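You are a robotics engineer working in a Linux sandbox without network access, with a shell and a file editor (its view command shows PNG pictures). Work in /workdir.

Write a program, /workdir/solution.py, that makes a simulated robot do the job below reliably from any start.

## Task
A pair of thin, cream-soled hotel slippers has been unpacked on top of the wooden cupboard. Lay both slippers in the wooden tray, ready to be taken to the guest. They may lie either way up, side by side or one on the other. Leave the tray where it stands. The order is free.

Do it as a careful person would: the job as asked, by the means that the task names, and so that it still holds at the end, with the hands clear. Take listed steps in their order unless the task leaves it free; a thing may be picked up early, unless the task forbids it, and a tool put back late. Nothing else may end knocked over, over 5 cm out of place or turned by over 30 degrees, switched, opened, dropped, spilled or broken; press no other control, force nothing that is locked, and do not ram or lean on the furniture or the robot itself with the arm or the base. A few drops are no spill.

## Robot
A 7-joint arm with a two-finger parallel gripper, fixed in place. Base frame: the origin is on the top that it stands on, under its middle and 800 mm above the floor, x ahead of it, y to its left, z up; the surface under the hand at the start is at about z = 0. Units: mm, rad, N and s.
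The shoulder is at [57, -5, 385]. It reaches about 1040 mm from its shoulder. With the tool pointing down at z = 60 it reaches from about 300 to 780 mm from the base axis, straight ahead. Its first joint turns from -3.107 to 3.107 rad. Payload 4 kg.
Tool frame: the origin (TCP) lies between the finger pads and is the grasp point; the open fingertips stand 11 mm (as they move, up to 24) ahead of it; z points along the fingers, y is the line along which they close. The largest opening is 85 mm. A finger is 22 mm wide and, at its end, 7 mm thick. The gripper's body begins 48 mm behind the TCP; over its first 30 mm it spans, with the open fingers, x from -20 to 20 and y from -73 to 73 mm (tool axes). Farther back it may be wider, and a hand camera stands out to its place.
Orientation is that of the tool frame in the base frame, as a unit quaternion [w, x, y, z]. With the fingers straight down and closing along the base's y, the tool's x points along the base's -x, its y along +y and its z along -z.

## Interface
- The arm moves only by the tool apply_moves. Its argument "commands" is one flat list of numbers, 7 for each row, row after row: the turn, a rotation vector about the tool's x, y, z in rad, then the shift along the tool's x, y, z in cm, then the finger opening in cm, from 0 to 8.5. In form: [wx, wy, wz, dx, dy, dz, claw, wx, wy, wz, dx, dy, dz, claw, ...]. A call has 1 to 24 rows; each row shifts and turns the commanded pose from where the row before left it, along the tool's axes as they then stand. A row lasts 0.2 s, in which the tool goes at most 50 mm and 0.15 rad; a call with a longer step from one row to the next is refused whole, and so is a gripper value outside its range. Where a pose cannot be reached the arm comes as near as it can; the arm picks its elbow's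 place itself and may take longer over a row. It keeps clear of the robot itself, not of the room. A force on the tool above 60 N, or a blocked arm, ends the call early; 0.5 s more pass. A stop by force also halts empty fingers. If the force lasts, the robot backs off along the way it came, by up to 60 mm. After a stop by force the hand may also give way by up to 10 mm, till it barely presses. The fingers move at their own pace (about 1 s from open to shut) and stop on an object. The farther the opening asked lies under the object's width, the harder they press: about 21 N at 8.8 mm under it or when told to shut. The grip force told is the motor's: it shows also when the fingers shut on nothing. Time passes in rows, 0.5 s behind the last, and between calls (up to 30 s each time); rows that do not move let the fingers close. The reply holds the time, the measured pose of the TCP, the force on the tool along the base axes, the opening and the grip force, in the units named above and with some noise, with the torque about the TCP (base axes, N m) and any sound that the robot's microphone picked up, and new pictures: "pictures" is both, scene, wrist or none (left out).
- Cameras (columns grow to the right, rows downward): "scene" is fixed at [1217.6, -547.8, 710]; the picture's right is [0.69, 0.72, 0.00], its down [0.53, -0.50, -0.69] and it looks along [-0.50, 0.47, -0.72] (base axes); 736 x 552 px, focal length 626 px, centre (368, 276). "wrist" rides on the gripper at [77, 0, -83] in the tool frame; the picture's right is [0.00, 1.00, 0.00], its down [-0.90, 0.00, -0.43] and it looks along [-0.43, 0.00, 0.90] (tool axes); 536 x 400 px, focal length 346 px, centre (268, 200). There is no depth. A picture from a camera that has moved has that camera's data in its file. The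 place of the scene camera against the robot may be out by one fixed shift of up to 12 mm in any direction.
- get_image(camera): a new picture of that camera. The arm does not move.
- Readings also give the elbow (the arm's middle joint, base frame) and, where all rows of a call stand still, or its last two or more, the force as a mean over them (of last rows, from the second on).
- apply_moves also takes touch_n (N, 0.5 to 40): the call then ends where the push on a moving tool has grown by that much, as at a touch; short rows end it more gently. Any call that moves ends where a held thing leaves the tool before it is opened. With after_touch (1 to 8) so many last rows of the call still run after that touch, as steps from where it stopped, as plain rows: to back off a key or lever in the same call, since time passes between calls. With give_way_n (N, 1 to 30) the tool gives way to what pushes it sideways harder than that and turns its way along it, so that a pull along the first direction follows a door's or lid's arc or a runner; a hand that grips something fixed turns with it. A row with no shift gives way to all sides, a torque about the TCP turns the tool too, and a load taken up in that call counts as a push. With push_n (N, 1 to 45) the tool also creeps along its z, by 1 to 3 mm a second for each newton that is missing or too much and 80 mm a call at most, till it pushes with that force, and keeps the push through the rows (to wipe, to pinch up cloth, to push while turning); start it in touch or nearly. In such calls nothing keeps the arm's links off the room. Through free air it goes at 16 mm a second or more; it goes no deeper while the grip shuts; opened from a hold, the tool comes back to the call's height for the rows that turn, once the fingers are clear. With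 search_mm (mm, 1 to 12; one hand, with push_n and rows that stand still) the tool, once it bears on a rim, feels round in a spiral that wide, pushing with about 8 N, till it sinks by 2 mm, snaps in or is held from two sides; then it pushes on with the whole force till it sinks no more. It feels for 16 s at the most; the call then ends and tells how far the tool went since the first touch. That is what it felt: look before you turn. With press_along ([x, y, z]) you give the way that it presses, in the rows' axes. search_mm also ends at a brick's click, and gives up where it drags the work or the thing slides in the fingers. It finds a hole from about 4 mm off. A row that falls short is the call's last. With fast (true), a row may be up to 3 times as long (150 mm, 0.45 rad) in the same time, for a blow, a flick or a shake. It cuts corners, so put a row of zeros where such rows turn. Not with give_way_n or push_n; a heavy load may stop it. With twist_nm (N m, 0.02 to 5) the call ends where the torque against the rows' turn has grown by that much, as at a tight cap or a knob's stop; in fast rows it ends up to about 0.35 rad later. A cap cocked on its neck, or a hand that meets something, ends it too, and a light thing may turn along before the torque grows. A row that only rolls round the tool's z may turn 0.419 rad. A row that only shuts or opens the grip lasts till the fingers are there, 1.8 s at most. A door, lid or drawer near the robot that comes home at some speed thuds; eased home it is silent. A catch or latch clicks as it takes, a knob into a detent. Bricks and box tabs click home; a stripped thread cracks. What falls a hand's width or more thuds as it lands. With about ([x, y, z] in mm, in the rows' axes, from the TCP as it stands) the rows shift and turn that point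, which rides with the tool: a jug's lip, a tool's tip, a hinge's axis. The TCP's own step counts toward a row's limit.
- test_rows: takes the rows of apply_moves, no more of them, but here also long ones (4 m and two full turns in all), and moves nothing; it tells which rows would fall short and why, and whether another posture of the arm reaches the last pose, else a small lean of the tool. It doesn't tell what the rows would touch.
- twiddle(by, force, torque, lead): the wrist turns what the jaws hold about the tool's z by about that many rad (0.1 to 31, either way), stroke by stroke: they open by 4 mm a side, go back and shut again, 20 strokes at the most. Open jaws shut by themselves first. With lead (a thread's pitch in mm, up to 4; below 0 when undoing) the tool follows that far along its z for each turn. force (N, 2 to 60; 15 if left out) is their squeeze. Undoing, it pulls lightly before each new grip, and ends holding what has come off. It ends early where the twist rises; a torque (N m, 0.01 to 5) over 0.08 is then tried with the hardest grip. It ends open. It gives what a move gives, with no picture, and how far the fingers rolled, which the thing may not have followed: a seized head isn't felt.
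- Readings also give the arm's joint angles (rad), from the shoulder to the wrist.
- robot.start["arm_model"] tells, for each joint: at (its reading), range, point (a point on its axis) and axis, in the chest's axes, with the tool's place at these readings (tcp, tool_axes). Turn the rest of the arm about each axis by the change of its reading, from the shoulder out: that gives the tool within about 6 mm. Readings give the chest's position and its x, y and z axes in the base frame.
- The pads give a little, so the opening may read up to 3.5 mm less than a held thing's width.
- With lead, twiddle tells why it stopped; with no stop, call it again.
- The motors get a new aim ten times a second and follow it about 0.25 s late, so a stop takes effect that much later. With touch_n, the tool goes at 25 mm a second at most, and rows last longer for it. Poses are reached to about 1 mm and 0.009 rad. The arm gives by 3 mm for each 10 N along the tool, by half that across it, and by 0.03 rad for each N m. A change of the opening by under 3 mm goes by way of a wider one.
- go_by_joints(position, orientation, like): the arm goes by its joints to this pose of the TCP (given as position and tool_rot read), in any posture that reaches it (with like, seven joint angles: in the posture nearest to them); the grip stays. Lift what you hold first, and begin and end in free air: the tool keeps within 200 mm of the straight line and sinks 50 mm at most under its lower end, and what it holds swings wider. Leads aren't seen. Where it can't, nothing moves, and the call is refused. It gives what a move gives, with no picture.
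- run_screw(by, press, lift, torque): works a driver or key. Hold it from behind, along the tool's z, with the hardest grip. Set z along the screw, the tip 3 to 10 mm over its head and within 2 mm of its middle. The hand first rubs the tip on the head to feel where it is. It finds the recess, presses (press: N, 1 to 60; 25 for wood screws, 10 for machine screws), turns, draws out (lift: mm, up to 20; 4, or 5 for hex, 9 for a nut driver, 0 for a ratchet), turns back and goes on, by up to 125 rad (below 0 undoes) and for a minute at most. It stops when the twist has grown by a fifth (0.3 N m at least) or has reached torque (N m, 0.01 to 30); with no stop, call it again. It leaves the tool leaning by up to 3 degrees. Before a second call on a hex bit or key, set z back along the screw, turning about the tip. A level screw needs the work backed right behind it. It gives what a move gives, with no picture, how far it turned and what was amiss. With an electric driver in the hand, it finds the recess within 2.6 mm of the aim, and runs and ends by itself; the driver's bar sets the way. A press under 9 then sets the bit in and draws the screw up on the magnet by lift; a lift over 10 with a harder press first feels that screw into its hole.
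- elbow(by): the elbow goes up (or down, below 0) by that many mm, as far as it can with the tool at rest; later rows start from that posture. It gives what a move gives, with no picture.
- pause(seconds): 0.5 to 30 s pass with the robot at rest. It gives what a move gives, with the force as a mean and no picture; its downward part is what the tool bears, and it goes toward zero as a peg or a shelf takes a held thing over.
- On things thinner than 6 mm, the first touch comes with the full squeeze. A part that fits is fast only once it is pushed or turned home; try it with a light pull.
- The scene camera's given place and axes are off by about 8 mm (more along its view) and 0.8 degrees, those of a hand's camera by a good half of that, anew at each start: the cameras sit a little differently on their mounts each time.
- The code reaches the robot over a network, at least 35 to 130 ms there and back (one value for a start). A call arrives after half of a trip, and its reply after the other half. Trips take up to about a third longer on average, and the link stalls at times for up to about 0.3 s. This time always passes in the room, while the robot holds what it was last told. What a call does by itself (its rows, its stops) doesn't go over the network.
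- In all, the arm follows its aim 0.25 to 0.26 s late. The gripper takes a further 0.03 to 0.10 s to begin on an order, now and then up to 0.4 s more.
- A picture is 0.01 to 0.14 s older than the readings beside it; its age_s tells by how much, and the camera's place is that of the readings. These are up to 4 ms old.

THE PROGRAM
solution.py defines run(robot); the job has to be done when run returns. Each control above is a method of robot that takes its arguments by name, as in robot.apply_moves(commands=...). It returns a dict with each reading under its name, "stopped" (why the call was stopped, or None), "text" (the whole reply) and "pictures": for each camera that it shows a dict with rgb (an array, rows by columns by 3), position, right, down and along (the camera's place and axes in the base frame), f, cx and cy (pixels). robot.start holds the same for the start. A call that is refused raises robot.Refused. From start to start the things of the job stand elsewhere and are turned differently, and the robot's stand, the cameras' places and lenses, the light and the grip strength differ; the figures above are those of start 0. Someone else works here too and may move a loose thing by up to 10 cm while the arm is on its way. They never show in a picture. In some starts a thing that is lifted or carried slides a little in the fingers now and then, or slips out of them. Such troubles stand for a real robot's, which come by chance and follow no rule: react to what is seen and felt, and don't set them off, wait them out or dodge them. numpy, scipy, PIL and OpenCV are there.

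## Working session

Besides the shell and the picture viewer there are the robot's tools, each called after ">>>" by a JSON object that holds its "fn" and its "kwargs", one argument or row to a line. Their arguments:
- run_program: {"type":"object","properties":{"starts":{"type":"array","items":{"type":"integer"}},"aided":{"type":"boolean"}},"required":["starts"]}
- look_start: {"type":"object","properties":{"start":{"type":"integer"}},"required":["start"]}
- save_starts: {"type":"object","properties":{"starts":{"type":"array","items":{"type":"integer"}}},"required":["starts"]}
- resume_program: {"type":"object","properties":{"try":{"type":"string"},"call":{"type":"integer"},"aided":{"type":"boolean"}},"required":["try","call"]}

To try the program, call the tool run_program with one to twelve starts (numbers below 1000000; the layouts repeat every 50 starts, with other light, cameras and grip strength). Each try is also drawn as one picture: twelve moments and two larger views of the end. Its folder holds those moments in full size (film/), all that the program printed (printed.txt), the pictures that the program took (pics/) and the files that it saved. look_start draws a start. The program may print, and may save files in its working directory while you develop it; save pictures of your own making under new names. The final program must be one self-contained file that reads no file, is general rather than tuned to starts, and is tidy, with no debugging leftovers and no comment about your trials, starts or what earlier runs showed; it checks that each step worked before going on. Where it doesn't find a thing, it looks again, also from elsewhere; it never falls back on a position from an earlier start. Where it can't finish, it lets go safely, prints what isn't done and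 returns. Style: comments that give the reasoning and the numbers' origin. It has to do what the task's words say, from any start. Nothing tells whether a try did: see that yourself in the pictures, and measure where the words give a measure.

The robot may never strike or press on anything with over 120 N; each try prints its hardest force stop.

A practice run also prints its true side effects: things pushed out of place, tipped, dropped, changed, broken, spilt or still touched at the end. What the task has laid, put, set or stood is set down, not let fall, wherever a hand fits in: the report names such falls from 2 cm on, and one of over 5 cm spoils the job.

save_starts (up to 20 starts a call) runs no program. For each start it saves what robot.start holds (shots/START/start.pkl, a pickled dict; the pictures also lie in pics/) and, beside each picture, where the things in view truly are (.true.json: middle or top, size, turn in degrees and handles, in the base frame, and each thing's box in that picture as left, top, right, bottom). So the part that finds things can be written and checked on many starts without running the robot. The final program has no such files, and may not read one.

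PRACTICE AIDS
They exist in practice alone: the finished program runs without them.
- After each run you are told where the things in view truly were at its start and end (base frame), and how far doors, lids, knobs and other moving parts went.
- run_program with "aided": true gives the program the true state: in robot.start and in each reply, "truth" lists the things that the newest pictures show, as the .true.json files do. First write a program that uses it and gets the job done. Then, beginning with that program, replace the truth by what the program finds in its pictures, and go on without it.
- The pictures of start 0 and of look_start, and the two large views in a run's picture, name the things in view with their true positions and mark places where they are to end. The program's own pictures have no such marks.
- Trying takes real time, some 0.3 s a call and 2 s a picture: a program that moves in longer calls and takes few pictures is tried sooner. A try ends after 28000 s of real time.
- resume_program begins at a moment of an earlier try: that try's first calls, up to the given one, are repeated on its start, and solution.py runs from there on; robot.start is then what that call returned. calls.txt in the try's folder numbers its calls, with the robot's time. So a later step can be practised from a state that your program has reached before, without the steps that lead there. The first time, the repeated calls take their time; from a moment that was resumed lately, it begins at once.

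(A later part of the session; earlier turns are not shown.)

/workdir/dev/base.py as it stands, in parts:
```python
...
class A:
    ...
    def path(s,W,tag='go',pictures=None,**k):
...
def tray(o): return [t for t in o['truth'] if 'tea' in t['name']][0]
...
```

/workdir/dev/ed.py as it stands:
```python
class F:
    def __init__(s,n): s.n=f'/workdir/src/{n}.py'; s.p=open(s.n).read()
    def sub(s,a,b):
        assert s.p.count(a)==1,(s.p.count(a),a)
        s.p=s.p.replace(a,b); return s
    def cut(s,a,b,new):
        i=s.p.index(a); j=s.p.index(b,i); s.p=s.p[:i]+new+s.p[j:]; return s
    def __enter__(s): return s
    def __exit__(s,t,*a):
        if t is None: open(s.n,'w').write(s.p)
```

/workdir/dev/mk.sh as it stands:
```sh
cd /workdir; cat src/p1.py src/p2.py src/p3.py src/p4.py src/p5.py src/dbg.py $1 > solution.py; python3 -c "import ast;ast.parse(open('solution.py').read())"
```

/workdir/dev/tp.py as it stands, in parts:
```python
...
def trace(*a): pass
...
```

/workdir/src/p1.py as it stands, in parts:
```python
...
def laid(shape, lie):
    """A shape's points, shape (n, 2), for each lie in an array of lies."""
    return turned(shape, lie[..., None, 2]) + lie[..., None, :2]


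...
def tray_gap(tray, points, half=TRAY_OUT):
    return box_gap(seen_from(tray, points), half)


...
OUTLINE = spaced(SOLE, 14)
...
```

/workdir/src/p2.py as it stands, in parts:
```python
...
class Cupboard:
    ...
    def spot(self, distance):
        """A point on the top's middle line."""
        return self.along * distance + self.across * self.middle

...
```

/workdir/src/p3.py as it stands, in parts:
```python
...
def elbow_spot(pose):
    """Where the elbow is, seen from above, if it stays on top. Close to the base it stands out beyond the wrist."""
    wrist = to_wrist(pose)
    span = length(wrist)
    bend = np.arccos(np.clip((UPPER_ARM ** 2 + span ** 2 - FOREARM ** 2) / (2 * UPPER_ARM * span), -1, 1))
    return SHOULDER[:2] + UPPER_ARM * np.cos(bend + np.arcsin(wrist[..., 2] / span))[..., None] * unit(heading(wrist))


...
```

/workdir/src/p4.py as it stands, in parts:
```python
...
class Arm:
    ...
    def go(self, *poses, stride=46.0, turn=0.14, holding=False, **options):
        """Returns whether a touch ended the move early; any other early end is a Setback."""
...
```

View /workdir/runs/022_start113/film.png

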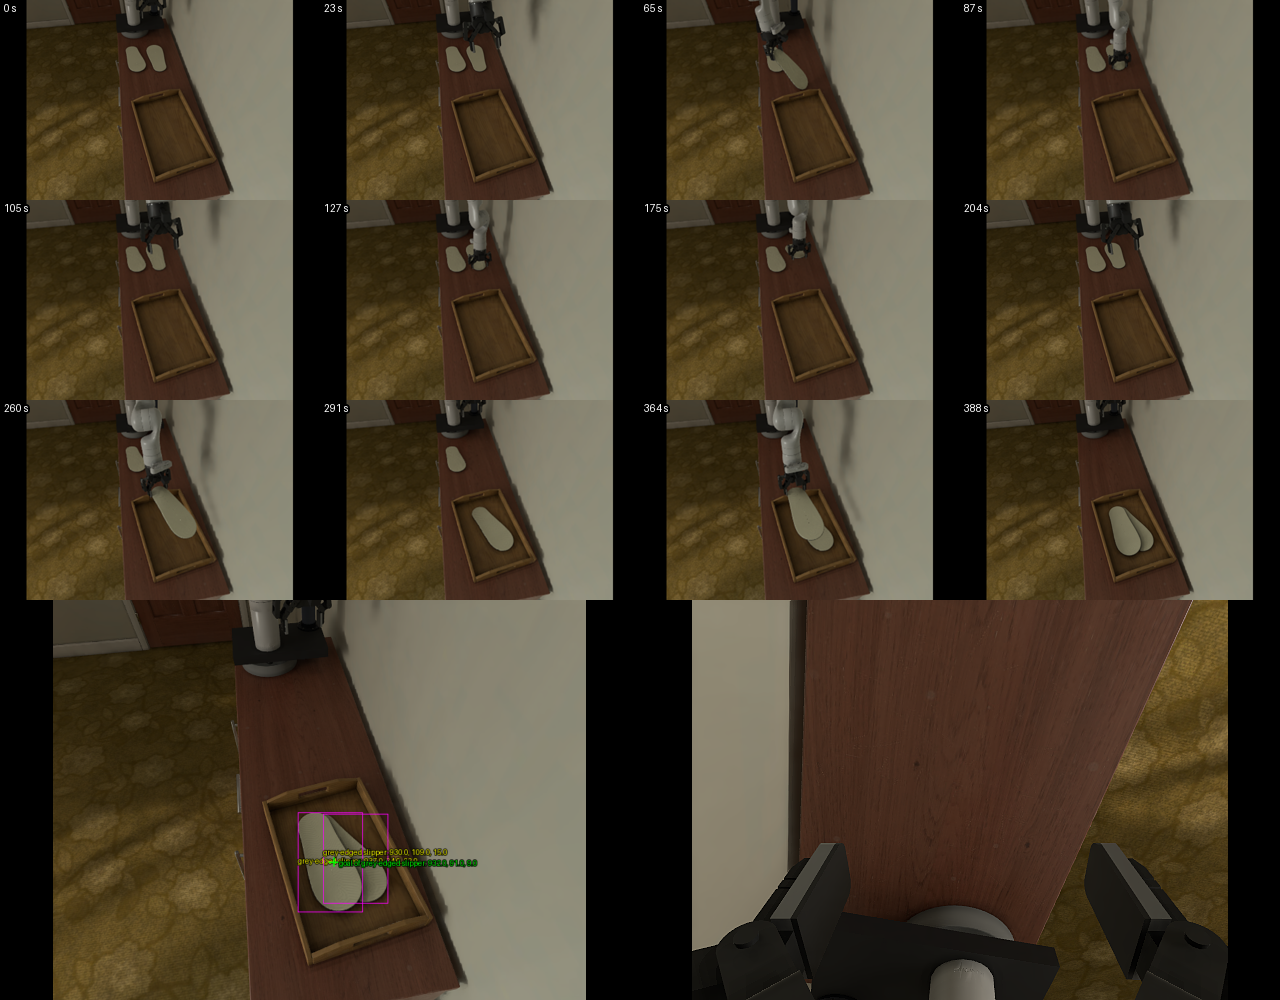

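View /workdir/runs/022_start113/film/02_65s.png

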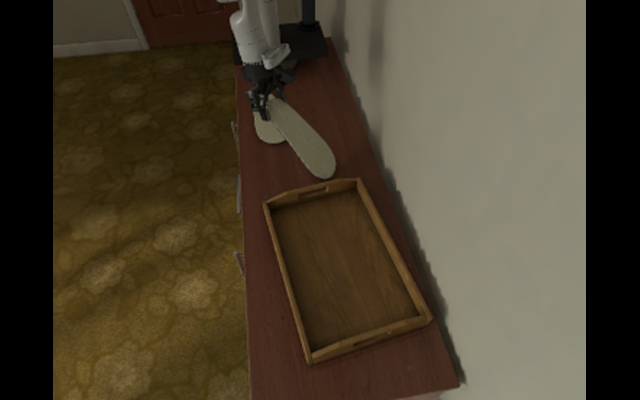

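```bash
cd /workdir && for d in runs/021_* runs/022_*; do f=$d/trace.txt; [ -f $f ] || f=$d/printed.txt; echo "$d"; grep -E "^pick_and|toe |gap |SETBACK|  laid" $f | awk '/^pick_and/{printf "\n   P"} /gap /{printf " gap %s/%s",$2,$3} /toe /{printf " | toe %s sl %s b%s",$2,$4,$6} /SETBACK/{printf " SB"} /laid/{printf " laid gap %s",$NF}'; echo; done
```

```text
runs/021_start15

   P gap 71.3/25.4 | toe 56 sl -26 b129 laid gap 69.4
   P gap 74.0/33.5 | toe 260 sl 20 b114 | toe 223 sl 12 b114 laid gap 71.6
   P gap 73.7/35.5 | toe 198 sl 6 b99 | toe 201 sl 6 b123 laid gap 71.7
runs/021_start24

   P gap 70.6/26.5 | toe 199 sl 6 b114 | toe 44 sl -30 b120 laid gap 69.6
   P gap 72.6/32.7 | toe 201 sl 6 b117 | toe 216 sl 10 b114 laid gap 71.1
runs/021_start40

   P gap 75.4/30.8 | toe 226 sl 12 b117 | toe 301 sl 30 b117 laid gap 72.8
   P gap 74.8/32.2 | toe 209 sl 8 b114 | toe 225 sl 12 b114 laid gap 73.1
runs/021_start41

   P gap 73.6/32.4 | toe 300 sl 30 b117 | toe 300 sl 30 b117 laid gap 71.1
   P gap 72.9/35.4 | toe 190 sl 4 b114 | toe 254 sl 18 b117 laid gap 71.1
runs/021_start47

   P gap 79.8/19.9 | toe 181 sl 2 b123 | toe 204 sl 8 b99 laid gap 77.2
   P gap 79.4/19.6 | toe 276 sl 24 b117 | toe 217 sl 10 b114 laid gap 77.1
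runs/021_start8

   P gap 74.0/29.6 | toe 243 sl 16 b117 | toe 171 sl 0 b117 laid gap 71.7
   P gap 74.9/32.8 | toe 259 sl 20 b114 | toe 301 sl 30 b114 laid gap 71.7
runs/022_start101

   P gap 74.5/30.5 | toe 216 sl 10 b114 | toe 161 sl -2 b114 laid gap 70.4
   P gap 74.8/31.5 | toe 209 sl 8 b114 | toe 219 sl 10 b114 laid gap 70.1
runs/022_start102

   P gap 74.5/31.3 | toe 219 sl 10 b114 | toe 175 sl 0 b114 laid gap 69.8
   P gap 73.3/35.8 | toe 181 sl 2 b108 | toe 192 sl 4 b120 laid gap 69.8
runs/022_start103

   P gap 78.7/21.6 | toe 167 sl -2 b105 | toe 130 sl -10 b108 SB
   P gap 77.1/23.9 | toe 206 sl 8 b111 | toe 208 sl 8 b114 laid gap 74.7
runs/022_start104

   P gap 70.7/35.8 | toe 235 sl 14 b114 | toe 200 sl 6 b114 laid gap 71.3
   P gap 73.9/33.9 | toe 189 sl 4 b120 | toe 215 sl 10 b120 laid gap 71.5
runs/022_start105

   P gap 73.5/33.4 | toe 233 sl 14 b114 | toe 277 sl 24 b117 laid gap 71.7
   P gap 73.5/33.3 | toe 173 sl 0 b117 | toe 171 sl 0 b114 laid gap 70.8
runs/022_start107

   P gap 74.1/29.6 | toe 234 sl 14 b117 | toe 218 sl 10 b117 laid gap 70.2
   P gap 75.1/33.2 | toe 199 sl 6 b111 | toe 215 sl 10 b123 laid gap 70.3
runs/022_start109

   P gap 74.7/31.8 | toe 220 sl 10 b123 | toe 182 sl 2 b117 laid gap 71.9
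   P gap 74.9/29.2 | toe 227 sl 12 b114 | toe 285 sl 28 b102 laid gap 72.0
runs/022_start111

   P gap 74.0/33.1 | toe 234 sl 14 b114 | toe 249 sl 18 b117 laid gap 71.3
   P gap 74.1/31.7 | toe 200 sl 6 b129 | toe 190 sl 4 b90 laid gap 71.7
runs/022_start113

   P gap 78.9/21.8 | toe 141 sl -8 b111 laid gap 77.8 SB
   P gap 76.3/22.7 | toe 174 sl 0 b111 laid gap 72.4 SB
   P gap 78.2/22.5 | toe 216 sl 10 b114 | toe 165 sl -2 b111 laid gap 75.1
   P gap 78.5/21.9 | toe 189 sl 4 b114 | toe 198 sl 6 b111 laid gap 76.7
runs/022_start114

   P gap 75.1/29.5 | toe 191 sl 4 b111 | toe 198 sl 6 b99 laid gap 72.5
   P gap 74.7/28.9 | toe 284 sl 26 b114 | toe -47 sl -74 b90 laid gap 72.8
runs/022_start117

   P gap 74.5/27.4 | toe 226 sl 12 b117 | toe 287 sl 26 b120 laid gap 71.1
   P gap 76.8/30.1 | toe 191 sl 4 b129 | toe 171 sl 0 b90 laid gap 73.4
runs/022_start147

   P gap 78.4/25.6 | toe 190 sl 4 b123 | toe 190 sl 4 b117 laid gap 75.2
   P gap 77.8/25.2 | toe 249 sl 18 b114 | toe 234 sl 14 b114 laid gap 75.1
```

```bash
cd /workdir && for s in 147 101 102 103 104 105 107 109 111 113 114 117; do echo "== $s"; grep -E "^t [0-9]+ q" runs/022_start$s/trace.txt | sed -E 's/q \[[^]]*\]//' ; done | head -70; grep -vE "^      h |elbow" runs/022_start109/trace.txt | cut -c1-140 | head -30
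```

```text
== 147
t 13  tray (552 54 136) out (260 -35 12) (192 103 158) in
t 48  tray (552 54 136) out (240 -50 14) (191 104 159) in
t 80  tray (552 54 137) out (281 -80 13) (191 104 159) in
t 137  tray (551 54 136) out (191 103 159) in (546 66 -20)
t 172  tray (553 52 137) out (183 108 148) in (547 62 -20)
t 209  tray (553 52 137) out (245 24 132) in (546 63 -20)
t 266  tray (553 52 137) out in (538 24 137) (546 62 -19)
== 101
t 15  tray (936 92 19) out (371 119 -178) (353 -30 8) in
t 103  tray (936 92 19) out (352 -29 7) in (920 114 21)
t 137  tray (936 92 19) out (441 -29 7) in (920 114 21)
t 203  tray (936 92 19) out in (931 93 13)
== 102
t 14  tray (686 28 176) out (318 117 -177) (302 -32 8) in
t 75  tray (686 28 176) out (304 -32 8) in (648 50 -177)
t 138  tray (686 28 176) out in (647 50 -177) (725 18 12)
== 103
t 14  tray (873 -9 168) out (369 120 -178) (351 -29 8) in
t 86  tray (874 -9 168) out (350 -29 7) in (874 -8 -44)
t 119  tray (874 -9 168) out (439 -27 8) in (874 -8 -44)
t 181  tray (874 -9 168) out in (868 -0 11) (874 -8 -44)
== 104
t 14  tray (840 76 159) out (369 118 -177) (353 -31 9) in
t 90  tray (839 76 159) out (354 -31 8) in (826 72 -44)
t 154  tray (840 76 159) out in (833 82 2) (826 73 -46)
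== 105
t 13  tray (850 12 20) out (319 68 -177) (302 -81 8) in
t 91  tray (849 11 20) out (302 -81 8) in (837 12 44)
t 121  tray (850 11 21) out (390 -80 8) in (838 12 44)
t 185  tray (850 11 21) out in (845 12 5) (838 12 44)
== 107
t 12  tray (629 85 18) out (232 87 -172) (301 -35 19) in
t 74  tray (630 86 18) out (303 -35 19) in (585 87 -170)
t 133  tray (638 89 18) out in (593 87 -172) (665 93 27)
== 109
t 15  tray (642 40 86) out (366 119 -178) (352 -29 8) in
t 82  tray (651 40 88) out (365 120 -177) in (651 26 59)
t 145  tray (651 40 88) out in (641 30 111) (649 25 57)
== 111
t 13  tray (719 54 105) out (372 120 -177) (355 -29 8) in
t 78  tray (719 54 105) out (354 -28 8) in (696 86 122)
t 148  tray (719 54 105) out in (738 43 -86) (695 86 122)
== 113
t 14  tray (933 91 8) out (369 118 -177) (353 -30 8) in
t 108  tray (933 91 8) out (353 -30 8) (357 117 -177) in
t 198  tray (933 91 8) out (341 113 -174) (354 -30 8) in
t 284  tray (933 91 8) out (353 -30 8) in (921 104 25)
t 320  tray (933 91 8) out (444 -29 8) in (922 104 25)
t 388  tray (934 91 8) out in (931 62 9) (922 104 25)
== 114
t 13  tray (561 139 173) out (256 -78 22) (224 121 -180) in
t 50  tray (562 139 173) out (283 -64 -2) (221 120 -179) in
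t 109  tray (560 139 173) out (221 120 -179) in (549 135 2)
t 152  tray (560 139 173) out (184 158 172) in (548 136 2)
t 215  tray (560 139 173) out in (571 169 174) (547 136 1)
== 117
t 13  tray (779 -33 97) out (305 -83 8) (323 66 -177) in
t 86  tray (779 -33 97) out (305 -83 8) in (760 -33 -90)
t 158  tray (779 -32 97) out in (778 -27 -66) (762 -32 -93)
t 15 q [-0.   0.6 -0.1  0.9  0.1  1.4 -0.1] tray (642 40 86) out (366 119 -178) (352 -29 8) in
pick_and_lay [351.9 -29.5   7.8] [254.7 -42.9  13.2   7.8 -14.9  -2. ]
   close [ 4.  -0.2] z 12 sole 14/14
   down [ 0.2 -1.2  1.9] [0.1, 0.0, -0.3]
   gap 74.7 31.8 [-1.5, -0.8, 11.5]
   toe 220 slope 10 behind 123
   tray change [ 9.2 -0.8  1.1]
   toe 182 slope 2 behind 117
   laid [-0.5 -1.4  6.3] False [-0.2, 0.2, -0.3] 71.9
   open 85.4 0.2
t 82 q [ 0.   0.3 -0.3  1.8  0.1  1.1 -0.1] tray (651 40 88) out (365 120 -177) in (651 26 59)
pick_and_lay [365.  119.9 182.7] [465.8 124.6  11.    2.7  -0.   -0. ]
   close [1.6 0.4] z 10 sole 81/81
   down [ 2.5 -0.5  2.3] [0.4, -0.1, 0.1]
   gap 74.9 29.2 [-0.3, -1.0, 6.1]
   toe 227 slope 12 behind 114
   tray change [ 1.  -0.  -0.3]
   toe 285 slope 28 behind 102
   laid [0.  1.8 7.3] False [0.6, -0.5, 0.2] 72.0
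   open 85.5 0.1
t 145 q [ 0.   0.3 -0.2  1.7  0.1  1.1 -0.1] tray (651 40 88) out in (641 30 111) (649 25 57)
```

```bash
cd /workdir && cat > /tmp/e1.py <<'EOF'
import sys; sys.path.insert(0,'dev')
from ed import F
with F('p5') as f:
    f.sub("""            middle = cupboard.spot(np.clip((lie[:2] + goal[:2]) @ cupboard.along / 2, 430, 600))
            way[1:1] = [np.r_[middle, lie[2] + share * turn] for share in (0.1, 0.9)]
""", """            way[1:1] = [np.r_[self.cupboard.spot(430), lie[2] + share * turn] for share in (0.1, 0.9)]
""")
    f.sub("        arm, cupboard = self.arm, self.cupboard\n        turn = pose[3]", "        arm = self.arm\n        turn = pose[3]")
    f.sub("""        # The tray slides at 3 N, so a toe that sinks on the way must stop the hand at less.
        try:
            if arm.go(*poses, touch_n=2.5, holding=True):
""", """        # The tray slides at 3 N, so near it a toe that sinks on the way must stop the hand at less.
        near = np.logical_or.accumulate(tray_gap(self.tray, laid(OUTLINE[OUTLINE[:, 0] > 0], lies)).min(-1) < 30)
        try:
            arm.go(*poses[~near], stride=25, turn=0.1, holding=True)
            if arm.go(*poses[near], touch_n=2.5, holding=True):
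""")
    f.sub("        self.laid_down = 0\n", "        self.in_tray = 0\n")
    f.sub("        self.laid_down += 1\n", "        self.in_tray += 1\n")
    f.sub("""                if len(outside) + max(len(inside), self.laid_down if inside else 0) >= 2 or distance is None:
""", """                self.in_tray = min(max(len(inside), self.in_tray if inside else 0), 2 - len(outside))
                if len(outside) + self.in_tray == 2 or distance is None:
""")
    f.sub("""            print(f"Not done: {len(layout.outside)} slipper(s) still outside the tray.")
""", """            print(f"Not done: {len(layout.outside)} slipper(s) still outside the tray.")
        elif self.in_tray < 2:
            print(f"Not done: {2 - self.in_tray} slipper(s) not found.")
""")
with F('p4') as f:
    f.sub("""            trace("   elbow before", self.reply["elbow"], elbow_spot(self.aim))\n""", "")
    f.sub("""            trace("   elbow after", self.reply["elbow"], self.reply["joint angles"][2])\n""", "")
EOF
python3 /tmp/e1.py && sh dev/mk.sh
cat > dev/sum.sh <<'EOF'
# usage: sh dev/sum.sh RUNPREFIX
for d in /workdir/runs/$1_*; do f=$d/trace.txt; printf "%s" "$(basename $d)"; grep -E "^pick_and|^slide|^pull|^free|toe |gap |SETBACK|ELBOW|SOUND|still held|out of reach" $f | awk '/^pick_and/{printf " P"} /^slide/{printf " S"} /^pull/{printf " U"} /^free/{printf " F"} /gap /{printf "(%d)",$3} /toe /{printf " %s",$2} /SETBACK/{printf " [%s]",substr($0,9,50)} /ELBOW/{printf " E%s",$2} /SOUND/{printf " SOUND"} /still held/{printf " HELD"} /out of reach/{printf " OOR"}'; echo; done
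EOF
```

```text
(no output)
```

>>> {"fn": "run_program", "kwargs": {
  "starts": [163,118,119,120,122,125,126,127,128,130,131,132]
}}

```text
start 163: the program ran to its end; ended at 195 s after 96 calls; force stops 0; side effects: none; picture: runs/023_start163/film.png
truly, at the start (base frame, mm): grey-edged slipper middle [362.0, -28.0, 6.0]; tea tray top [932.0, 91.0, 9.0], turned -172.0 degrees; grey-edged slipper middle [358.0, 119.0, 6.0]
truly, at the end (base frame, mm): grey-edged slipper middle [935.0, 59.0, 22.0]; tea tray top [932.0, 91.0, 9.0], turned -172.0 degrees; grey-edged slipper middle [931.0, 109.0, 15.0]
truly, parts that move: top amenity cupboard drawer slides from 0 (shut) to 308 (open) mm: 0 at the start, 0 to 0 on the way, 0 at the end
Both slippers lie in the tray.

start 118: the program ran to its end; ended at 188 s after 90 calls; force stops 0; side effects: none; picture: runs/023_start118/film.png
truly, at the start (base frame, mm): grey-edged slipper middle [312.0, -28.0, 6.0]; tea tray top [882.0, 45.0, 9.0], turned 127.0 degrees; grey-edged slipper middle [308.0, 119.0, 6.0]
truly, at the end (base frame, mm): grey-edged slipper middle [889.0, 47.0, 23.0]; tea tray top [882.0, 45.0, 9.0], turned 127.0 degrees; grey-edged slipper middle [862.0, 27.0, 15.0]
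truly, parts that move: top amenity cupboard drawer slides from 0 (shut) to 308 (open) mm: 0 at the start, 0 to 0 on the way, 0 at the end; middle amenity cupboard drawer slides from 0 (shut) to 308 (open) mm: 0 at the start, 0 to 0 on the way, 0 at the end
Both slippers lie in the tray.

start 119: the program ran to its end; ended at 193 s after 88 calls; force stops 0; side effects: none; picture: runs/023_start119/film.png
truly, at the start (base frame, mm): grey-edged slipper middle [362.0, -28.0, 6.0]; tea tray top [910.0, -24.0, 9.0], turned -6.0 degrees; grey-edged slipper middle [358.0, 119.0, 6.0]
truly, at the end (base frame, mm): grey-edged slipper middle [911.0, -7.0, 23.0]; tea tray top [910.0, -24.0, 9.0], turned -6.0 degrees; grey-edged slipper middle [906.0, -41.0, 15.0]
truly, parts that move: top amenity cupboard drawer slides from 0 (shut) to 308 (open) mm: 0 at the start, 0 to 0 on the way, 0 at the end; middle amenity cupboard drawer slides from 0 (shut) to 308 (open) mm: 0 at the start, 0 to 0 on the way, 0 at the end
Both slippers lie in the tray.

start 120: the program ran to its end; ended at 195 s after 96 calls; force stops 0; side effects: none; picture: runs/023_start120/film.png
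truly, at the start (base frame, mm): grey-edged slipper middle [362.0, -78.0, 6.0]; tea tray top [953.0, 6.0, 9.0], turned -6.0 degrees; grey-edged slipper middle [358.0, 69.0, 6.0]
truly, at the end (base frame, mm): grey-edged slipper middle [953.0, 7.0, 24.0]; tea tray top [953.0, 6.0, 9.0], turned -6.0 degrees; grey-edged slipper middle [953.0, 17.0, 15.0]
truly, parts that move: left amenity cupboard door turns from 0 (shut) to 108 (open) degrees: 0 at the start, 0 to 0 on the way, 0 at the end
Both slippers lie in the tray.

start 122: the program ran to its end; ended at 150 s after 70 calls; force stops 0; side effects: none; picture: runs/023_start122/film.png
truly, at the start (base frame, mm): grey-edged slipper middle [362.0, -28.0, 6.0]; tea tray top [863.0, 80.0, 9.0], turned -5.0 degrees; grey-edged slipper middle [358.0, 119.0, 6.0]
truly, at the end (base frame, mm): grey-edged slipper middle [865.0, 80.0, 15.0]; tea tray top [863.0, 80.0, 9.0], turned -5.0 degrees; grey-edged slipper middle [843.0, 76.0, 24.0]
truly, parts that move: left amenity cupboard door turns from 0 (shut) to 108 (open) degrees: 0 at the start, 0 to 0 on the way, 0 at the end
Both slippers lie in the tray.

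start 125: the program ran to its end; ended at 176 s after 93 calls; force stops 0; side effects: none; picture: runs/023_start125/film.png
truly, at the start (base frame, mm): grey-edged slipper middle [359.0, -27.0, 6.0]; tea tray top [727.0, 38.0, 9.0], turned 162.0 degrees; grey-edged slipper middle [358.0, 119.0, 6.0]
truly, at the end (base frame, mm): grey-edged slipper middle [773.0, 48.0, 23.0]; tea tray top [743.0, 38.0, 9.0], turned 163.0 degrees; grey-edged slipper middle [695.0, 45.0, 15.0]
truly, parts that move: top amenity cupboard drawer slides from 0 (shut) to 308 (open) mm: 0 at the start, 0 to 0 on the way, 0 at the end; middle amenity cupboard drawer slides from 0 (shut) to 308 (open) mm: 0 at the start, 0 to 0 on the way, 0 at the end; left amenity cupboard door turns from 0 (shut) to 108 (open) degrees: 0 at the start, 0 to 0 on the way, 0 at the end
Trying again: stopped in row 13: the held thing left the tool; the commanded pose is now the measured one.
Both slippers lie in the tray.

start 126: the program ran to its end; ended at 144 s after 73 calls; force stops 0; side effects: none; picture: runs/023_start126/film.png
truly, at the start (base frame, mm): grey-edged slipper middle [362.0, -78.0, 6.0]; tea tray top [825.0, -20.0, 9.0], turned 102.0 degrees; grey-edged slipper middle [358.0, 69.0, 6.0]
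truly, at the end (base frame, mm): grey-edged slipper middle [819.0, -20.0, 24.0]; tea tray top [825.0, -20.0, 9.0], turned 102.0 degrees; grey-edged slipper middle [794.0, -23.0, 15.0]
truly, parts that move: top amenity cupboard drawer slides from 0 (shut) to 308 (open) mm: 0 at the start, 0 to 0 on the way, 0 at the end; middle amenity cupboard drawer slides from 0 (shut) to 308 (open) mm: 0 at the start, 0 to 0 on the way, 0 at the end
Both slippers lie in the tray.

start 127: the program ran to its end; ended at 209 s after 111 calls; force stops 0; side effects: none; picture: runs/023_start127/film.png
truly, at the start (base frame, mm): grey-edged slipper middle [342.0, -29.0, 6.0]; tea tray top [679.0, 75.0, 13.0], turned 169.0 degrees; grey-edged slipper middle [333.0, 120.0, 6.0]; wooden tray middle [679.0, 75.0, 35.0], turned 169.0 degrees
truly, at the end (base frame, mm): grey-edged slipper middle [724.0, 85.0, 23.0]; tea tray top [685.0, 77.0, 9.0], turned 169.0 degrees; grey-edged slipper middle [630.0, 80.0, 15.0]; wooden tray middle [685.0, 77.0, 31.0], turned 169.0 degrees
truly, parts that move: top amenity cupboard drawer slides from 0 (shut) to 308 (open) mm: 0 at the start, 0 to 0 on the way, 0 at the end; left amenity cupboard door turns from 0 (shut) to 108 (open) degrees: 0 at the start, 0 to 0 on the way, 0 at the end
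Both slippers lie in the tray.

start 128: the program ran to its end; ended at 145 s after 72 calls; force stops 0; side effects: none; picture: runs/023_start128/film.png
truly, at the start (base frame, mm): grey-edged slipper middle [312.0, -28.0, 6.0]; tea tray top [776.0, 56.0, 9.0], turned 86.0 degrees; grey-edged slipper middle [308.0, 119.0, 6.0]; wooden tray middle [776.0, 56.0, 31.0], turned 86.0 degrees; top amenity cupboard drawer middle [500.0, 3.0, -170.0], slid to 0.0 (shut 0.0, open 308.0)
truly, at the end (base frame, mm): grey-edged slipper middle [759.0, 102.0, 23.0]; tea tray top [776.0, 56.0, 9.0], turned 86.0 degrees; grey-edged slipper middle [744.0, 22.0, 15.0]
truly, parts that move: top amenity cupboard drawer slides from 0 (shut) to 308 (open) mm: 0 at the start, 0 to 0 on the way, 0 at the end; middle amenity cupboard drawer slides from 0 (shut) to 308 (open) mm: 0 at the start, 0 to 0 on the way, 0 at the end; left amenity cupboard door turns from 0 (shut) to 108 (open) degrees: 0 at the start, 0 to 0 on the way, 0 at the end
Both slippers lie in the tray.

start 130: the program ran to its end; ended at 182 s after 94 calls; force stops 0; side effects: none; picture: runs/023_start130/film.png
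truly, at the start (base frame, mm): grey-edged slipper middle [312.0, -28.0, 6.0]; tea tray top [631.0, 46.0, 12.0], turned -60.0 degrees; grey-edged slipper middle [291.0, 117.0, 6.0]; wooden tray middle [632.0, 47.0, 34.0], turned -60.0 degrees
truly, at the end (base frame, mm): grey-edged slipper middle [634.0, 53.0, 15.0]; tea tray top [631.0, 45.0, 9.0], turned -60.0 degrees; grey-edged slipper middle [620.0, 38.0, 24.0]; wooden tray middle [631.0, 45.0, 31.0], turned -60.0 degrees
truly, parts that move: top amenity cupboard drawer slides from 0 (shut) to 308 (open) mm: 0 at the start, 0 to 0 on the way, 0 at the end; middle amenity cupboard drawer slides from 0 (shut) to 308 (open) mm: 0 at the start, 0 to 0 on the way, 0 at the end
Both slippers lie in the tray.

start 131: the program ran to its end; ended at 170 s after 94 calls; force stops 0; side effects: none; picture: runs/023_start131/film.png
truly, at the start (base frame, mm): grey-edged slipper middle [362.0, -28.0, 6.0]; tea tray top [705.0, 86.0, 12.0], turned -167.0 degrees; grey-edged slipper middle [345.0, 116.0, 6.0]
truly, at the end (base frame, mm): grey-edged slipper middle [706.0, 64.0, 16.0]; tea tray top [704.0, 86.0, 9.0], turned -166.0 degrees; grey-edged slipper middle [644.0, 106.0, 21.0]; wooden tray middle [704.0, 86.0, 31.0], turned -166.0 degrees
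truly, parts that move: top amenity cupboard drawer slides from 0 (shut) to 308 (open) mm: 0 at the start, 0 to 0 on the way, 0 at the end; left amenity cupboard door turns from 0 (shut) to 108 (open) degrees: 0 at the start, 0 to 0 on the way, 0 at the end; middle amenity cupboard drawer slides from 0 (shut) to 308 (open) mm: 0 at the start, 0 to 0 on the way, 0 at the end
Both slippers lie in the tray.

start 132: the program ran to its end; ended at 217 s after 115 calls; force stops 0; side effects: none; picture: runs/023_start132/film.png
truly, at the start (base frame, mm): grey-edged slipper middle [347.0, -35.0, 6.0]; tea tray top [654.0, 42.0, 13.0], turned -37.0 degrees; grey-edged slipper middle [343.0, 119.0, 6.0]; wooden tray middle [654.0, 42.0, 34.0], turned -37.0 degrees; top amenity cupboard drawer middle [550.0, 3.0, -170.0], slid to 0.0 (shut 0.0, open 308.0)
truly, at the end (base frame, mm): grey-edged slipper middle [664.0, 45.0, 15.0]; tea tray top [654.0, 48.0, 9.0], turned -39.0 degrees; grey-edged slipper middle [600.0, 62.0, 23.0]; wooden tray middle [654.0, 48.0, 31.0], turned -39.0 degrees
truly, parts that move: top amenity cupboard drawer slides from 0 (shut) to 308 (open) mm: 0 at the start, 0 to 0 on the way, 0 at the end; middle amenity cupboard drawer slides from 0 (shut) to 308 (open) mm: 0 at the start, 0 to 0 on the way, 0 at the end
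Both slippers lie in the tray.
```

```bash
cd /workdir && sh dev/sum.sh 023; grep -vE "elbow" runs/023_start125/trace.txt | cut -c1-150
```

```text
023_start118 P(32) 234 292 S P(32) 181 226
023_start119 P(32) 251 250 S P(31) 210 226
023_start120 P(30) 284 199 S P(33) 192 208
023_start122 P(32) 148 161 P(31) 233 -37
023_start125 P(22) 259 279 P(20) 87 [stopped in row 13: the held thing left the tool; t] P(21) 208 233
023_start126 P(25) 234 208 P(25) 190 139
023_start127 U P(32) 232 216 U P(32) 239 233
023_start128 P(32) 234 243 P(34) 192 182
023_start130 P(33) 156 167 U P(31) 292 291
023_start131 P(35) 197 197 U P(34) 302 284
023_start132 P(24) 181 162 U S P(28) 227 236
023_start163 P(39) 212 186 S P(34) 198 207
t 13 q [-0.   0.7 -0.2  0.9  0.2  1.2 -0.1] tray (727 39 162) out (368 119 -177) (350 -29 9) in
pick_and_lay [368.  118.9 183. ] [467.3 124.1  12.3   3.    8.    0.4]
   close [2.  0.8] z 12 sole 50/50
   down [ 0.4 -0.4  1. ] [0.0, -0.3, -1.1]
   gap 77.1 22.9 [0.3, -0.7, 7.7]
      h 75.2 22.7
      h 75.2 22.3
   toe 259 slope 20 behind 114
      h 75.2 21.9
      h 75.2 22.1
   tray change [-0.  -0.7  0.3]
   toe 279 slope 24 behind 114
      h 75.2 21.7
      h 75.2 22.7
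   laid [-1.3 -1.7  4.1] False [0.1, 0.6, 0.6] 75.2
   open 85.1 0.1
t 74 q [-0.   0.3 -0.3  1.7  0.1  1.2 -0.1] tray (727 39 162) out (350 -29 9) in (689 45 178)
pick_and_lay [350.2 -28.9   9.1] [254.5 -44.2  13.9   9.1 -21.7  -3.5]
   close [1.  1.1] z 10 sole 12/12
   down [-1.7  0.1  3.7] [-0.4, 0.3, 0.7]
   gap 79.3 20.5 [-3.0, 1.4, 6.1]
      h 78.3 18.3
      h 77.0 20.0
   toe 87 slope -20 behind 114
      h 77.0 20.0
      h 66.1 1.5
   stop: stopped in row 13: the held thing left the tool; the commanded pose is now the measured one
SETBACK stopped in row 13: the held thing left the tool; the commanded pose is now the measured one
t 114 q [-0.   0.7 -0.2  0.8  0.2  1.4 -0.1] tray (736 39 163) out (359 -13 -0) in (697 45 178)
pick_and_lay [358.5 -13.1  -0. ] [260.4 -13.   13.2  -0.  -15.    0. ]
   close [-0.8  0.5] z 9 sole 14/14
   down [ 0.1 -0.3  1.1] [0.0, 0.0, 0.8]
   gap 80.8 21.2 [-4.2, 1.4, 12.0]
      h 78.0 20.8
      h 77.3 20.7
   toe 208 slope 8 behind 120
      h 77.3 20.5
   tray change [ 7.7 -1.   0.9]
   toe 233 slope 14 behind 117
      h 77.3 20.0
      h 77.3 20.3
   laid [-0.3  0.3 12.5] True [-0.8, 0.9, 1.7] 77.3
   open 84.9 0.0
t 176 q [ 0.   0.3 -0.3  1.8  0.1  1.1 -0.1] tray (743 39 163) out in (765 51 -18) (705 44 179)
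```

View /workdir/runs/023_start125/film.png

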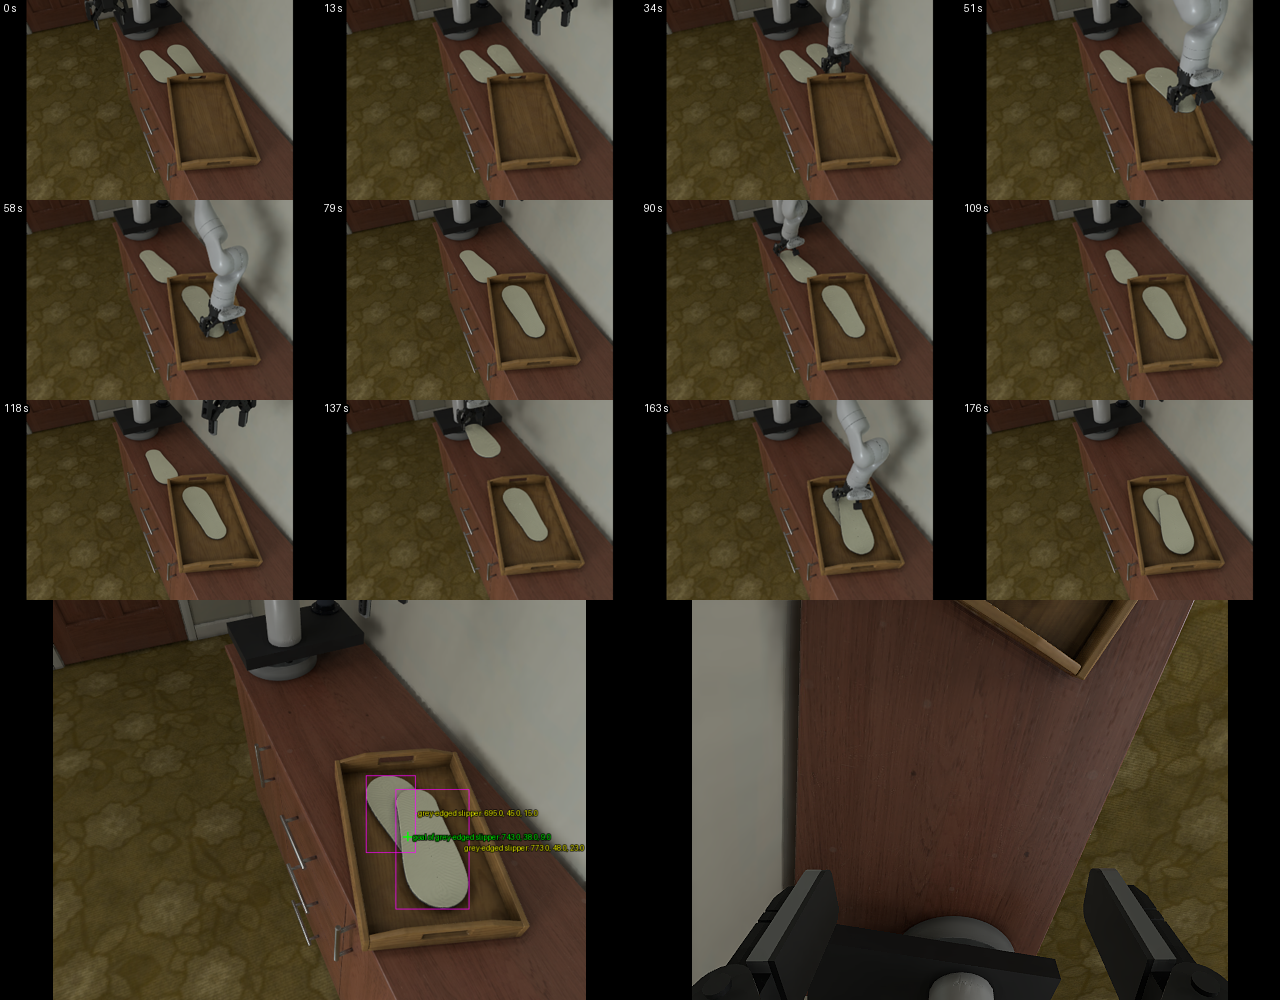

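```bash
cd /workdir && for d in runs/023_*; do printf "%s " $(basename $d); grep -m1 -E "^t [0-9]+ q" $d/trace.txt | sed -E 's/q \[[^]]*\]//' ; done; grep -h "close" runs/02[23]_*/trace.txt | grep -v tray | sed -E 's/.*\[ *([-0-9.]+) +([-0-9.]+) *\].*/\1 \2/' | awk '{d=sqrt($1*$1+$2*$2); if(d>m)m=d} END{print NR, m}'
```

```text
023_start118 t 14  tray (885 46 127) out (322 119 -177) (305 -29 8) in
023_start119 t 13  tray (911 -24 174) out (368 118 -177) (353 -31 9) in
023_start120 t 13  tray (954 9 174) out (370 71 -177) (353 -78 8) in
023_start122 t 13  tray (863 80 175) out (370 118 -177) (353 -31 8) in
023_start125 t 13  tray (727 39 162) out (368 119 -177) (350 -29 9) in
023_start126 t 14  tray (823 -18 102) out (366 70 -177) (350 -79 8) in
023_start127 t 13  tray (677 77 170) out (342 121 -176) (330 -29 7) in
023_start128 t 13  tray (776 55 87) out (319 117 -177) (302 -32 8) in
023_start130 t 13  tray (627 47 120) out (299 -31 8) (297 116 -177) in
023_start131 t 13  tray (700 87 13) out (348 -31 8) (350 115 -176) in
023_start132 t 13  tray (656 45 144) out (341 -34 6) (356 120 -174) in
023_start163 t 13  tray (933 89 8) out (370 116 -177) (353 -33 8) in
71 6.87677
```

>>> {"fn": "run_program", "kwargs": {
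  "starts": [133,135,137,138,139,142,143,144,145,146,148,149]
}}

```text
start 133: the program ran to its end; ended at 148 s after 77 calls; force stops 0; side effects: none; picture: runs/024_start133/film.png
truly, at the start (base frame, mm): grey-edged slipper middle [362.0, -28.0, 6.0]; tea tray top [800.0, 30.0, 9.0], turned -154.0 degrees; grey-edged slipper middle [358.0, 119.0, 6.0]; wooden tray middle [800.0, 30.0, 31.0], turned -154.0 degrees
truly, at the end (base frame, mm): grey-edged slipper middle [821.0, 16.0, 23.0]; tea tray top [800.0, 30.0, 9.0], turned -154.0 degrees; grey-edged slipper middle [751.0, 14.0, 15.0]
truly, parts that move: top amenity cupboard drawer slides from 0 (shut) to 308 (open) mm: 0 at the start, 0 to 0 on the way, 0 at the end; middle amenity cupboard drawer slides from 0 (shut) to 308 (open) mm: 0 at the start, 0 to 0 on the way, 0 at the end; left amenity cupboard door turns from 0 (shut) to 108 (open) degrees: 0 at the start, 0 to 0 on the way, 0 at the end
Both slippers lie in the tray.

start 135: the program ran to its end; ended at 183 s after 94 calls; force stops 0; side effects: none; picture: runs/024_start135/film.png
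truly, at the start (base frame, mm): grey-edged slipper middle [312.0, -28.0, 6.0]; tea tray top [727.0, 44.0, 9.0], turned 162.0 degrees; grey-edged slipper middle [308.0, 119.0, 6.0]; wooden tray middle [727.0, 44.0, 31.0], turned 162.0 degrees
truly, at the end (base frame, mm): grey-edged slipper middle [724.0, 36.0, 23.0]; tea tray top [727.0, 44.0, 9.0], turned 162.0 degrees; grey-edged slipper middle [686.0, 47.0, 15.0]; wooden tray middle [727.0, 44.0, 31.0], turned 162.0 degrees
truly, parts that move: top amenity cupboard drawer slides from 0 (shut) to 308 (open) mm: 0 at the start, 0 to 0 on the way, 0 at the end; middle amenity cupboard drawer slides from 0 (shut) to 308 (open) mm: 0 at the start, 0 to 0 on the way, 0 at the end; left amenity cupboard door turns from 0 (shut) to 108 (open) degrees: 0 at the start, 0 to 0 on the way, 0 at the end
Trying again: the slipper has swung down between the fingers.
Both slippers lie in the tray.

start 137: the program ran to its end; ended at 140 s after 69 calls; force stops 0; side effects: none; picture: runs/024_start137/film.png
truly, at the start (base frame, mm): grey-edged slipper middle [312.0, -28.0, 6.0]; tea tray top [655.0, 76.0, 9.0], turned -92.0 degrees; grey-edged slipper middle [308.0, 119.0, 6.0]; wooden tray middle [655.0, 76.0, 31.0], turned -92.0 degrees
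truly, at the end (base frame, mm): grey-edged slipper middle [665.0, 100.0, 23.0]; tea tray top [655.0, 76.0, 9.0], turned -92.0 degrees; grey-edged slipper middle [636.0, 29.0, 15.0]; wooden tray middle [655.0, 76.0, 31.0], turned -92.0 degrees
truly, parts that move: top amenity cupboard drawer slides from 0 (shut) to 308 (open) mm: 0 at the start, 0 to 0 on the way, 0 at the end; middle amenity cupboard drawer slides from 0 (shut) to 308 (open) mm: 0 at the start, 0 to 0 on the way, 0 at the end; left amenity cupboard door turns from 0 (shut) to 108 (open) degrees: 0 at the start, 0 to 0 on the way, 0 at the end
Both slippers lie in the tray.

start 138: the program ran to its end; ended at 191 s after 88 calls; force stops 0; side effects: none; picture: runs/024_start138/film.png
truly, at the start (base frame, mm): grey-edged slipper middle [312.0, -28.0, 6.0]; tea tray top [886.0, 38.0, 9.0], turned 51.0 degrees; grey-edged slipper middle [308.0, 119.0, 6.0]
truly, at the end (base frame, mm): grey-edged slipper middle [894.0, 16.0, 21.0]; tea tray top [886.0, 38.0, 9.0], turned 51.0 degrees; grey-edged slipper middle [855.0, 55.0, 15.0]
truly, parts that move: top amenity cupboard drawer slides from 0 (shut) to 308 (open) mm: 0 at the start, 0 to 0 on the way, 0 at the end; middle amenity cupboard drawer slides from 0 (shut) to 308 (open) mm: 0 at the start, 0 to 0 on the way, 0 at the end; right amenity cupboard door turns from 0 (shut) to 108 (open) degrees: 0 at the start, 0 to 0 on the way, 0 at the end
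Both slippers lie in the tray.

start 139: the program ran to its end; ended at 189 s after 88 calls; force stops 0; side effects: none; picture: runs/024_start139/film.png
truly, at the start (base frame, mm): grey-edged slipper middle [362.0, -28.0, 6.0]; tea tray top [932.0, 70.0, 9.0], turned -30.0 degrees; grey-edged slipper middle [358.0, 119.0, 6.0]
truly, at the end (base frame, mm): grey-edged slipper middle [938.0, 80.0, 23.0]; tea tray top [932.0, 70.0, 9.0], turned -30.0 degrees; grey-edged slipper middle [926.0, 47.0, 15.0]
truly, parts that move: top amenity cupboard drawer slides from 0 (shut) to 308 (open) mm: 0 at the start, 0 to 0 on the way, 0 at the end; middle amenity cupboard drawer slides from 0 (shut) to 308 (open) mm: 0 at the start, 0 to 0 on the way, 0 at the end
Both slippers lie in the tray.

start 142: the program ran to its end; ended at 135 s after 70 calls; force stops 0; side effects: none; picture: runs/024_start142/film.png
truly, at the start (base frame, mm): grey-edged slipper middle [362.0, -28.0, 6.0]; tea tray top [730.0, 142.0, 9.0], turned 2.0 degrees; grey-edged slipper middle [358.0, 119.0, 6.0]
truly, at the end (base frame, mm): grey-edged slipper middle [752.0, 114.0, 23.0]; tea tray top [730.0, 142.0, 9.0], turned 1.0 degrees; grey-edged slipper middle [680.0, 132.0, 15.0]; wooden tray middle [730.0, 142.0, 31.0], turned 1.0 degrees
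truly, parts that move: left amenity cupboard door turns from 0 (shut) to 108 (open) degrees: 0 at the start, 0 to 0 on the way, 0 at the end
Both slippers lie in the tray.

start 143: the program ran to its end; ended at 174 s after 90 calls; force stops 0; side effects: none; picture: runs/024_start143/film.png
truly, at the start (base frame, mm): grey-edged slipper middle [312.0, -78.0, 6.0]; tea tray top [766.0, 30.0, 9.0], turned -4.0 degrees; grey-edged slipper middle [308.0, 69.0, 6.0]; wooden tray middle [766.0, 30.0, 31.0], turned -4.0 degrees
truly, at the end (base frame, mm): grey-edged slipper middle [765.0, 13.0, 22.0]; tea tray top [766.0, 30.0, 9.0], turned -4.0 degrees; grey-edged slipper middle [719.0, 51.0, 15.0]
truly, parts that move: top amenity cupboard drawer slides from 0 (shut) to 308 (open) mm: 0 at the start, 0 to 0 on the way, 0 at the end; middle amenity cupboard drawer slides from 0 (shut) to 308 (open) mm: 0 at the start, 0 to 0 on the way, 0 at the end; left amenity cupboard door turns from 0 (shut) to 108 (open) degrees: 0 at the start, 0 to 0 on the way, 0 at the end
Trying again: stopped in row 3: the held thing left the tool; the commanded pose is now the measured one.
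Both slippers lie in the tray.

start 144: the program ran to its end; ended at 187 s after 100 calls; force stops 0; side effects: none; picture: runs/024_start144/film.png
truly, at the start (base frame, mm): grey-edged slipper middle [343.0, -102.0, 6.0]; tea tray top [629.0, 37.0, 12.0], turned 157.0 degrees; grey-edged slipper middle [295.0, 62.0, 6.0]; wooden tray middle [630.0, 37.0, 34.0], turned 157.0 degrees
truly, at the end (base frame, mm): grey-edged slipper middle [624.0, 40.0, 15.0]; tea tray top [625.0, 36.0, 9.0], turned 157.0 degrees; grey-edged slipper middle [615.0, 25.0, 24.0]; wooden tray middle [625.0, 36.0, 31.0], turned 157.0 degrees
truly, parts that move: top amenity cupboard drawer slides from 0 (shut) to 308 (open) mm: 0 at the start, 0 to 0 on the way, 0 at the end; left amenity cupboard door turns from 0 (shut) to 108 (open) degrees: 0 at the start, 0 to 0 on the way, 0 at the end
Both slippers lie in the tray.

start 145: the program ran to its end; ended at 137 s after 68 calls; force stops 0; side effects: none; picture: runs/024_start145/film.png
truly, at the start (base frame, mm): grey-edged slipper middle [312.0, -28.0, 6.0]; tea tray top [661.0, 126.0, 9.0], turned -170.0 degrees; grey-edged slipper middle [294.0, 119.0, 6.0]; wooden tray middle [661.0, 126.0, 31.0], turned -170.0 degrees
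truly, at the end (base frame, mm): grey-edged slipper middle [695.0, 136.0, 23.0]; tea tray top [661.0, 126.0, 9.0], turned -170.0 degrees; grey-edged slipper middle [604.0, 143.0, 15.0]; wooden tray middle [661.0, 126.0, 31.0], turned -170.0 degrees
truly, parts that move: top amenity cupboard drawer slides from 0 (shut) to 308 (open) mm: 0 at the start, 0 to 0 on the way, 0 at the end; middle amenity cupboard drawer slides from 0 (shut) to 308 (open) mm: 0 at the start, 0 to 0 on the way, 0 at the end; left amenity cupboard door turns from 0 (shut) to 108 (open) degrees: 0 at the start, 0 to 0 on the way, 0 at the end
Both slippers lie in the tray.

start 146: the program ran to its end; ended at 250 s after 141 calls; force stops 0; side effects: none; picture: runs/024_start146/film.png
truly, at the start (base frame, mm): grey-edged slipper middle [369.0, -30.0, 6.0]; tea tray top [629.0, 43.0, 13.0], turned 124.0 degrees; grey-edged slipper middle [302.0, 126.0, 6.0]; wooden tray middle [629.0, 43.0, 35.0], turned 124.0 degrees
truly, at the end (base frame, mm): grey-edged slipper middle [626.0, 45.0, 15.0]; tea tray top [619.0, 32.0, 9.0], turned 127.0 degrees; grey-edged slipper middle [615.0, 19.0, 23.0]; wooden tray middle [619.0, 32.0, 31.0], turned 127.0 degrees
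truly, parts that move: top amenity cupboard drawer slides from 0 (shut) to 308 (open) mm: 0 at the start, 0 to 0 on the way, 0 at the end; left amenity cupboard door turns from 0 (shut) to 108 (open) degrees: 0 at the start, 0 to 0 on the way, 0 at the end
Both slippers lie in the tray.

start 148: the program ran to its end; ended at 178 s after 87 calls; force stops 0; side effects: none; picture: runs/024_start148/film.png
truly, at the start (base frame, mm): grey-edged slipper middle [362.0, -28.0, 6.0]; tea tray top [747.0, 19.0, 9.0], turned 18.0 degrees; grey-edged slipper middle [358.0, 119.0, 6.0]
truly, at the end (base frame, mm): grey-edged slipper middle [744.0, 37.0, 15.0]; tea tray top [747.0, 19.0, 9.0], turned 18.0 degrees; grey-edged slipper middle [705.0, 0.0, 23.0]
truly, parts that move: top amenity cupboard drawer slides from 0 (shut) to 308 (open) mm: 0 at the start, 0 to 0 on the way, 0 at the end; left amenity cupboard door turns from 0 (shut) to 108 (open) degrees: 0 at the start, 0 to 0 on the way, 0 at the end; middle amenity cupboard drawer slides from 0 (shut) to 308 (open) mm: 0 at the start, 0 to 0 on the way, 0 at the end
Both slippers lie in the tray.

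start 149: the program ran to its end; ended at 145 s after 69 calls; force stops 0; side effects: none; picture: runs/024_start149/film.png
truly, at the start (base frame, mm): grey-edged slipper middle [312.0, -28.0, 6.0]; tea tray top [787.0, 58.0, 9.0], turned -143.0 degrees; grey-edged slipper middle [308.0, 119.0, 6.0]
truly, at the end (base frame, mm): grey-edged slipper middle [772.0, 74.0, 23.0]; tea tray top [787.0, 58.0, 9.0], turned -143.0 degrees; grey-edged slipper middle [732.0, 49.0, 15.0]
truly, parts that move: left amenity cupboard door turns from 0 (shut) to 108 (open) degrees: 0 at the start, 0 to 0 on the way, 0 at the end
Both slippers lie in the tray.
```

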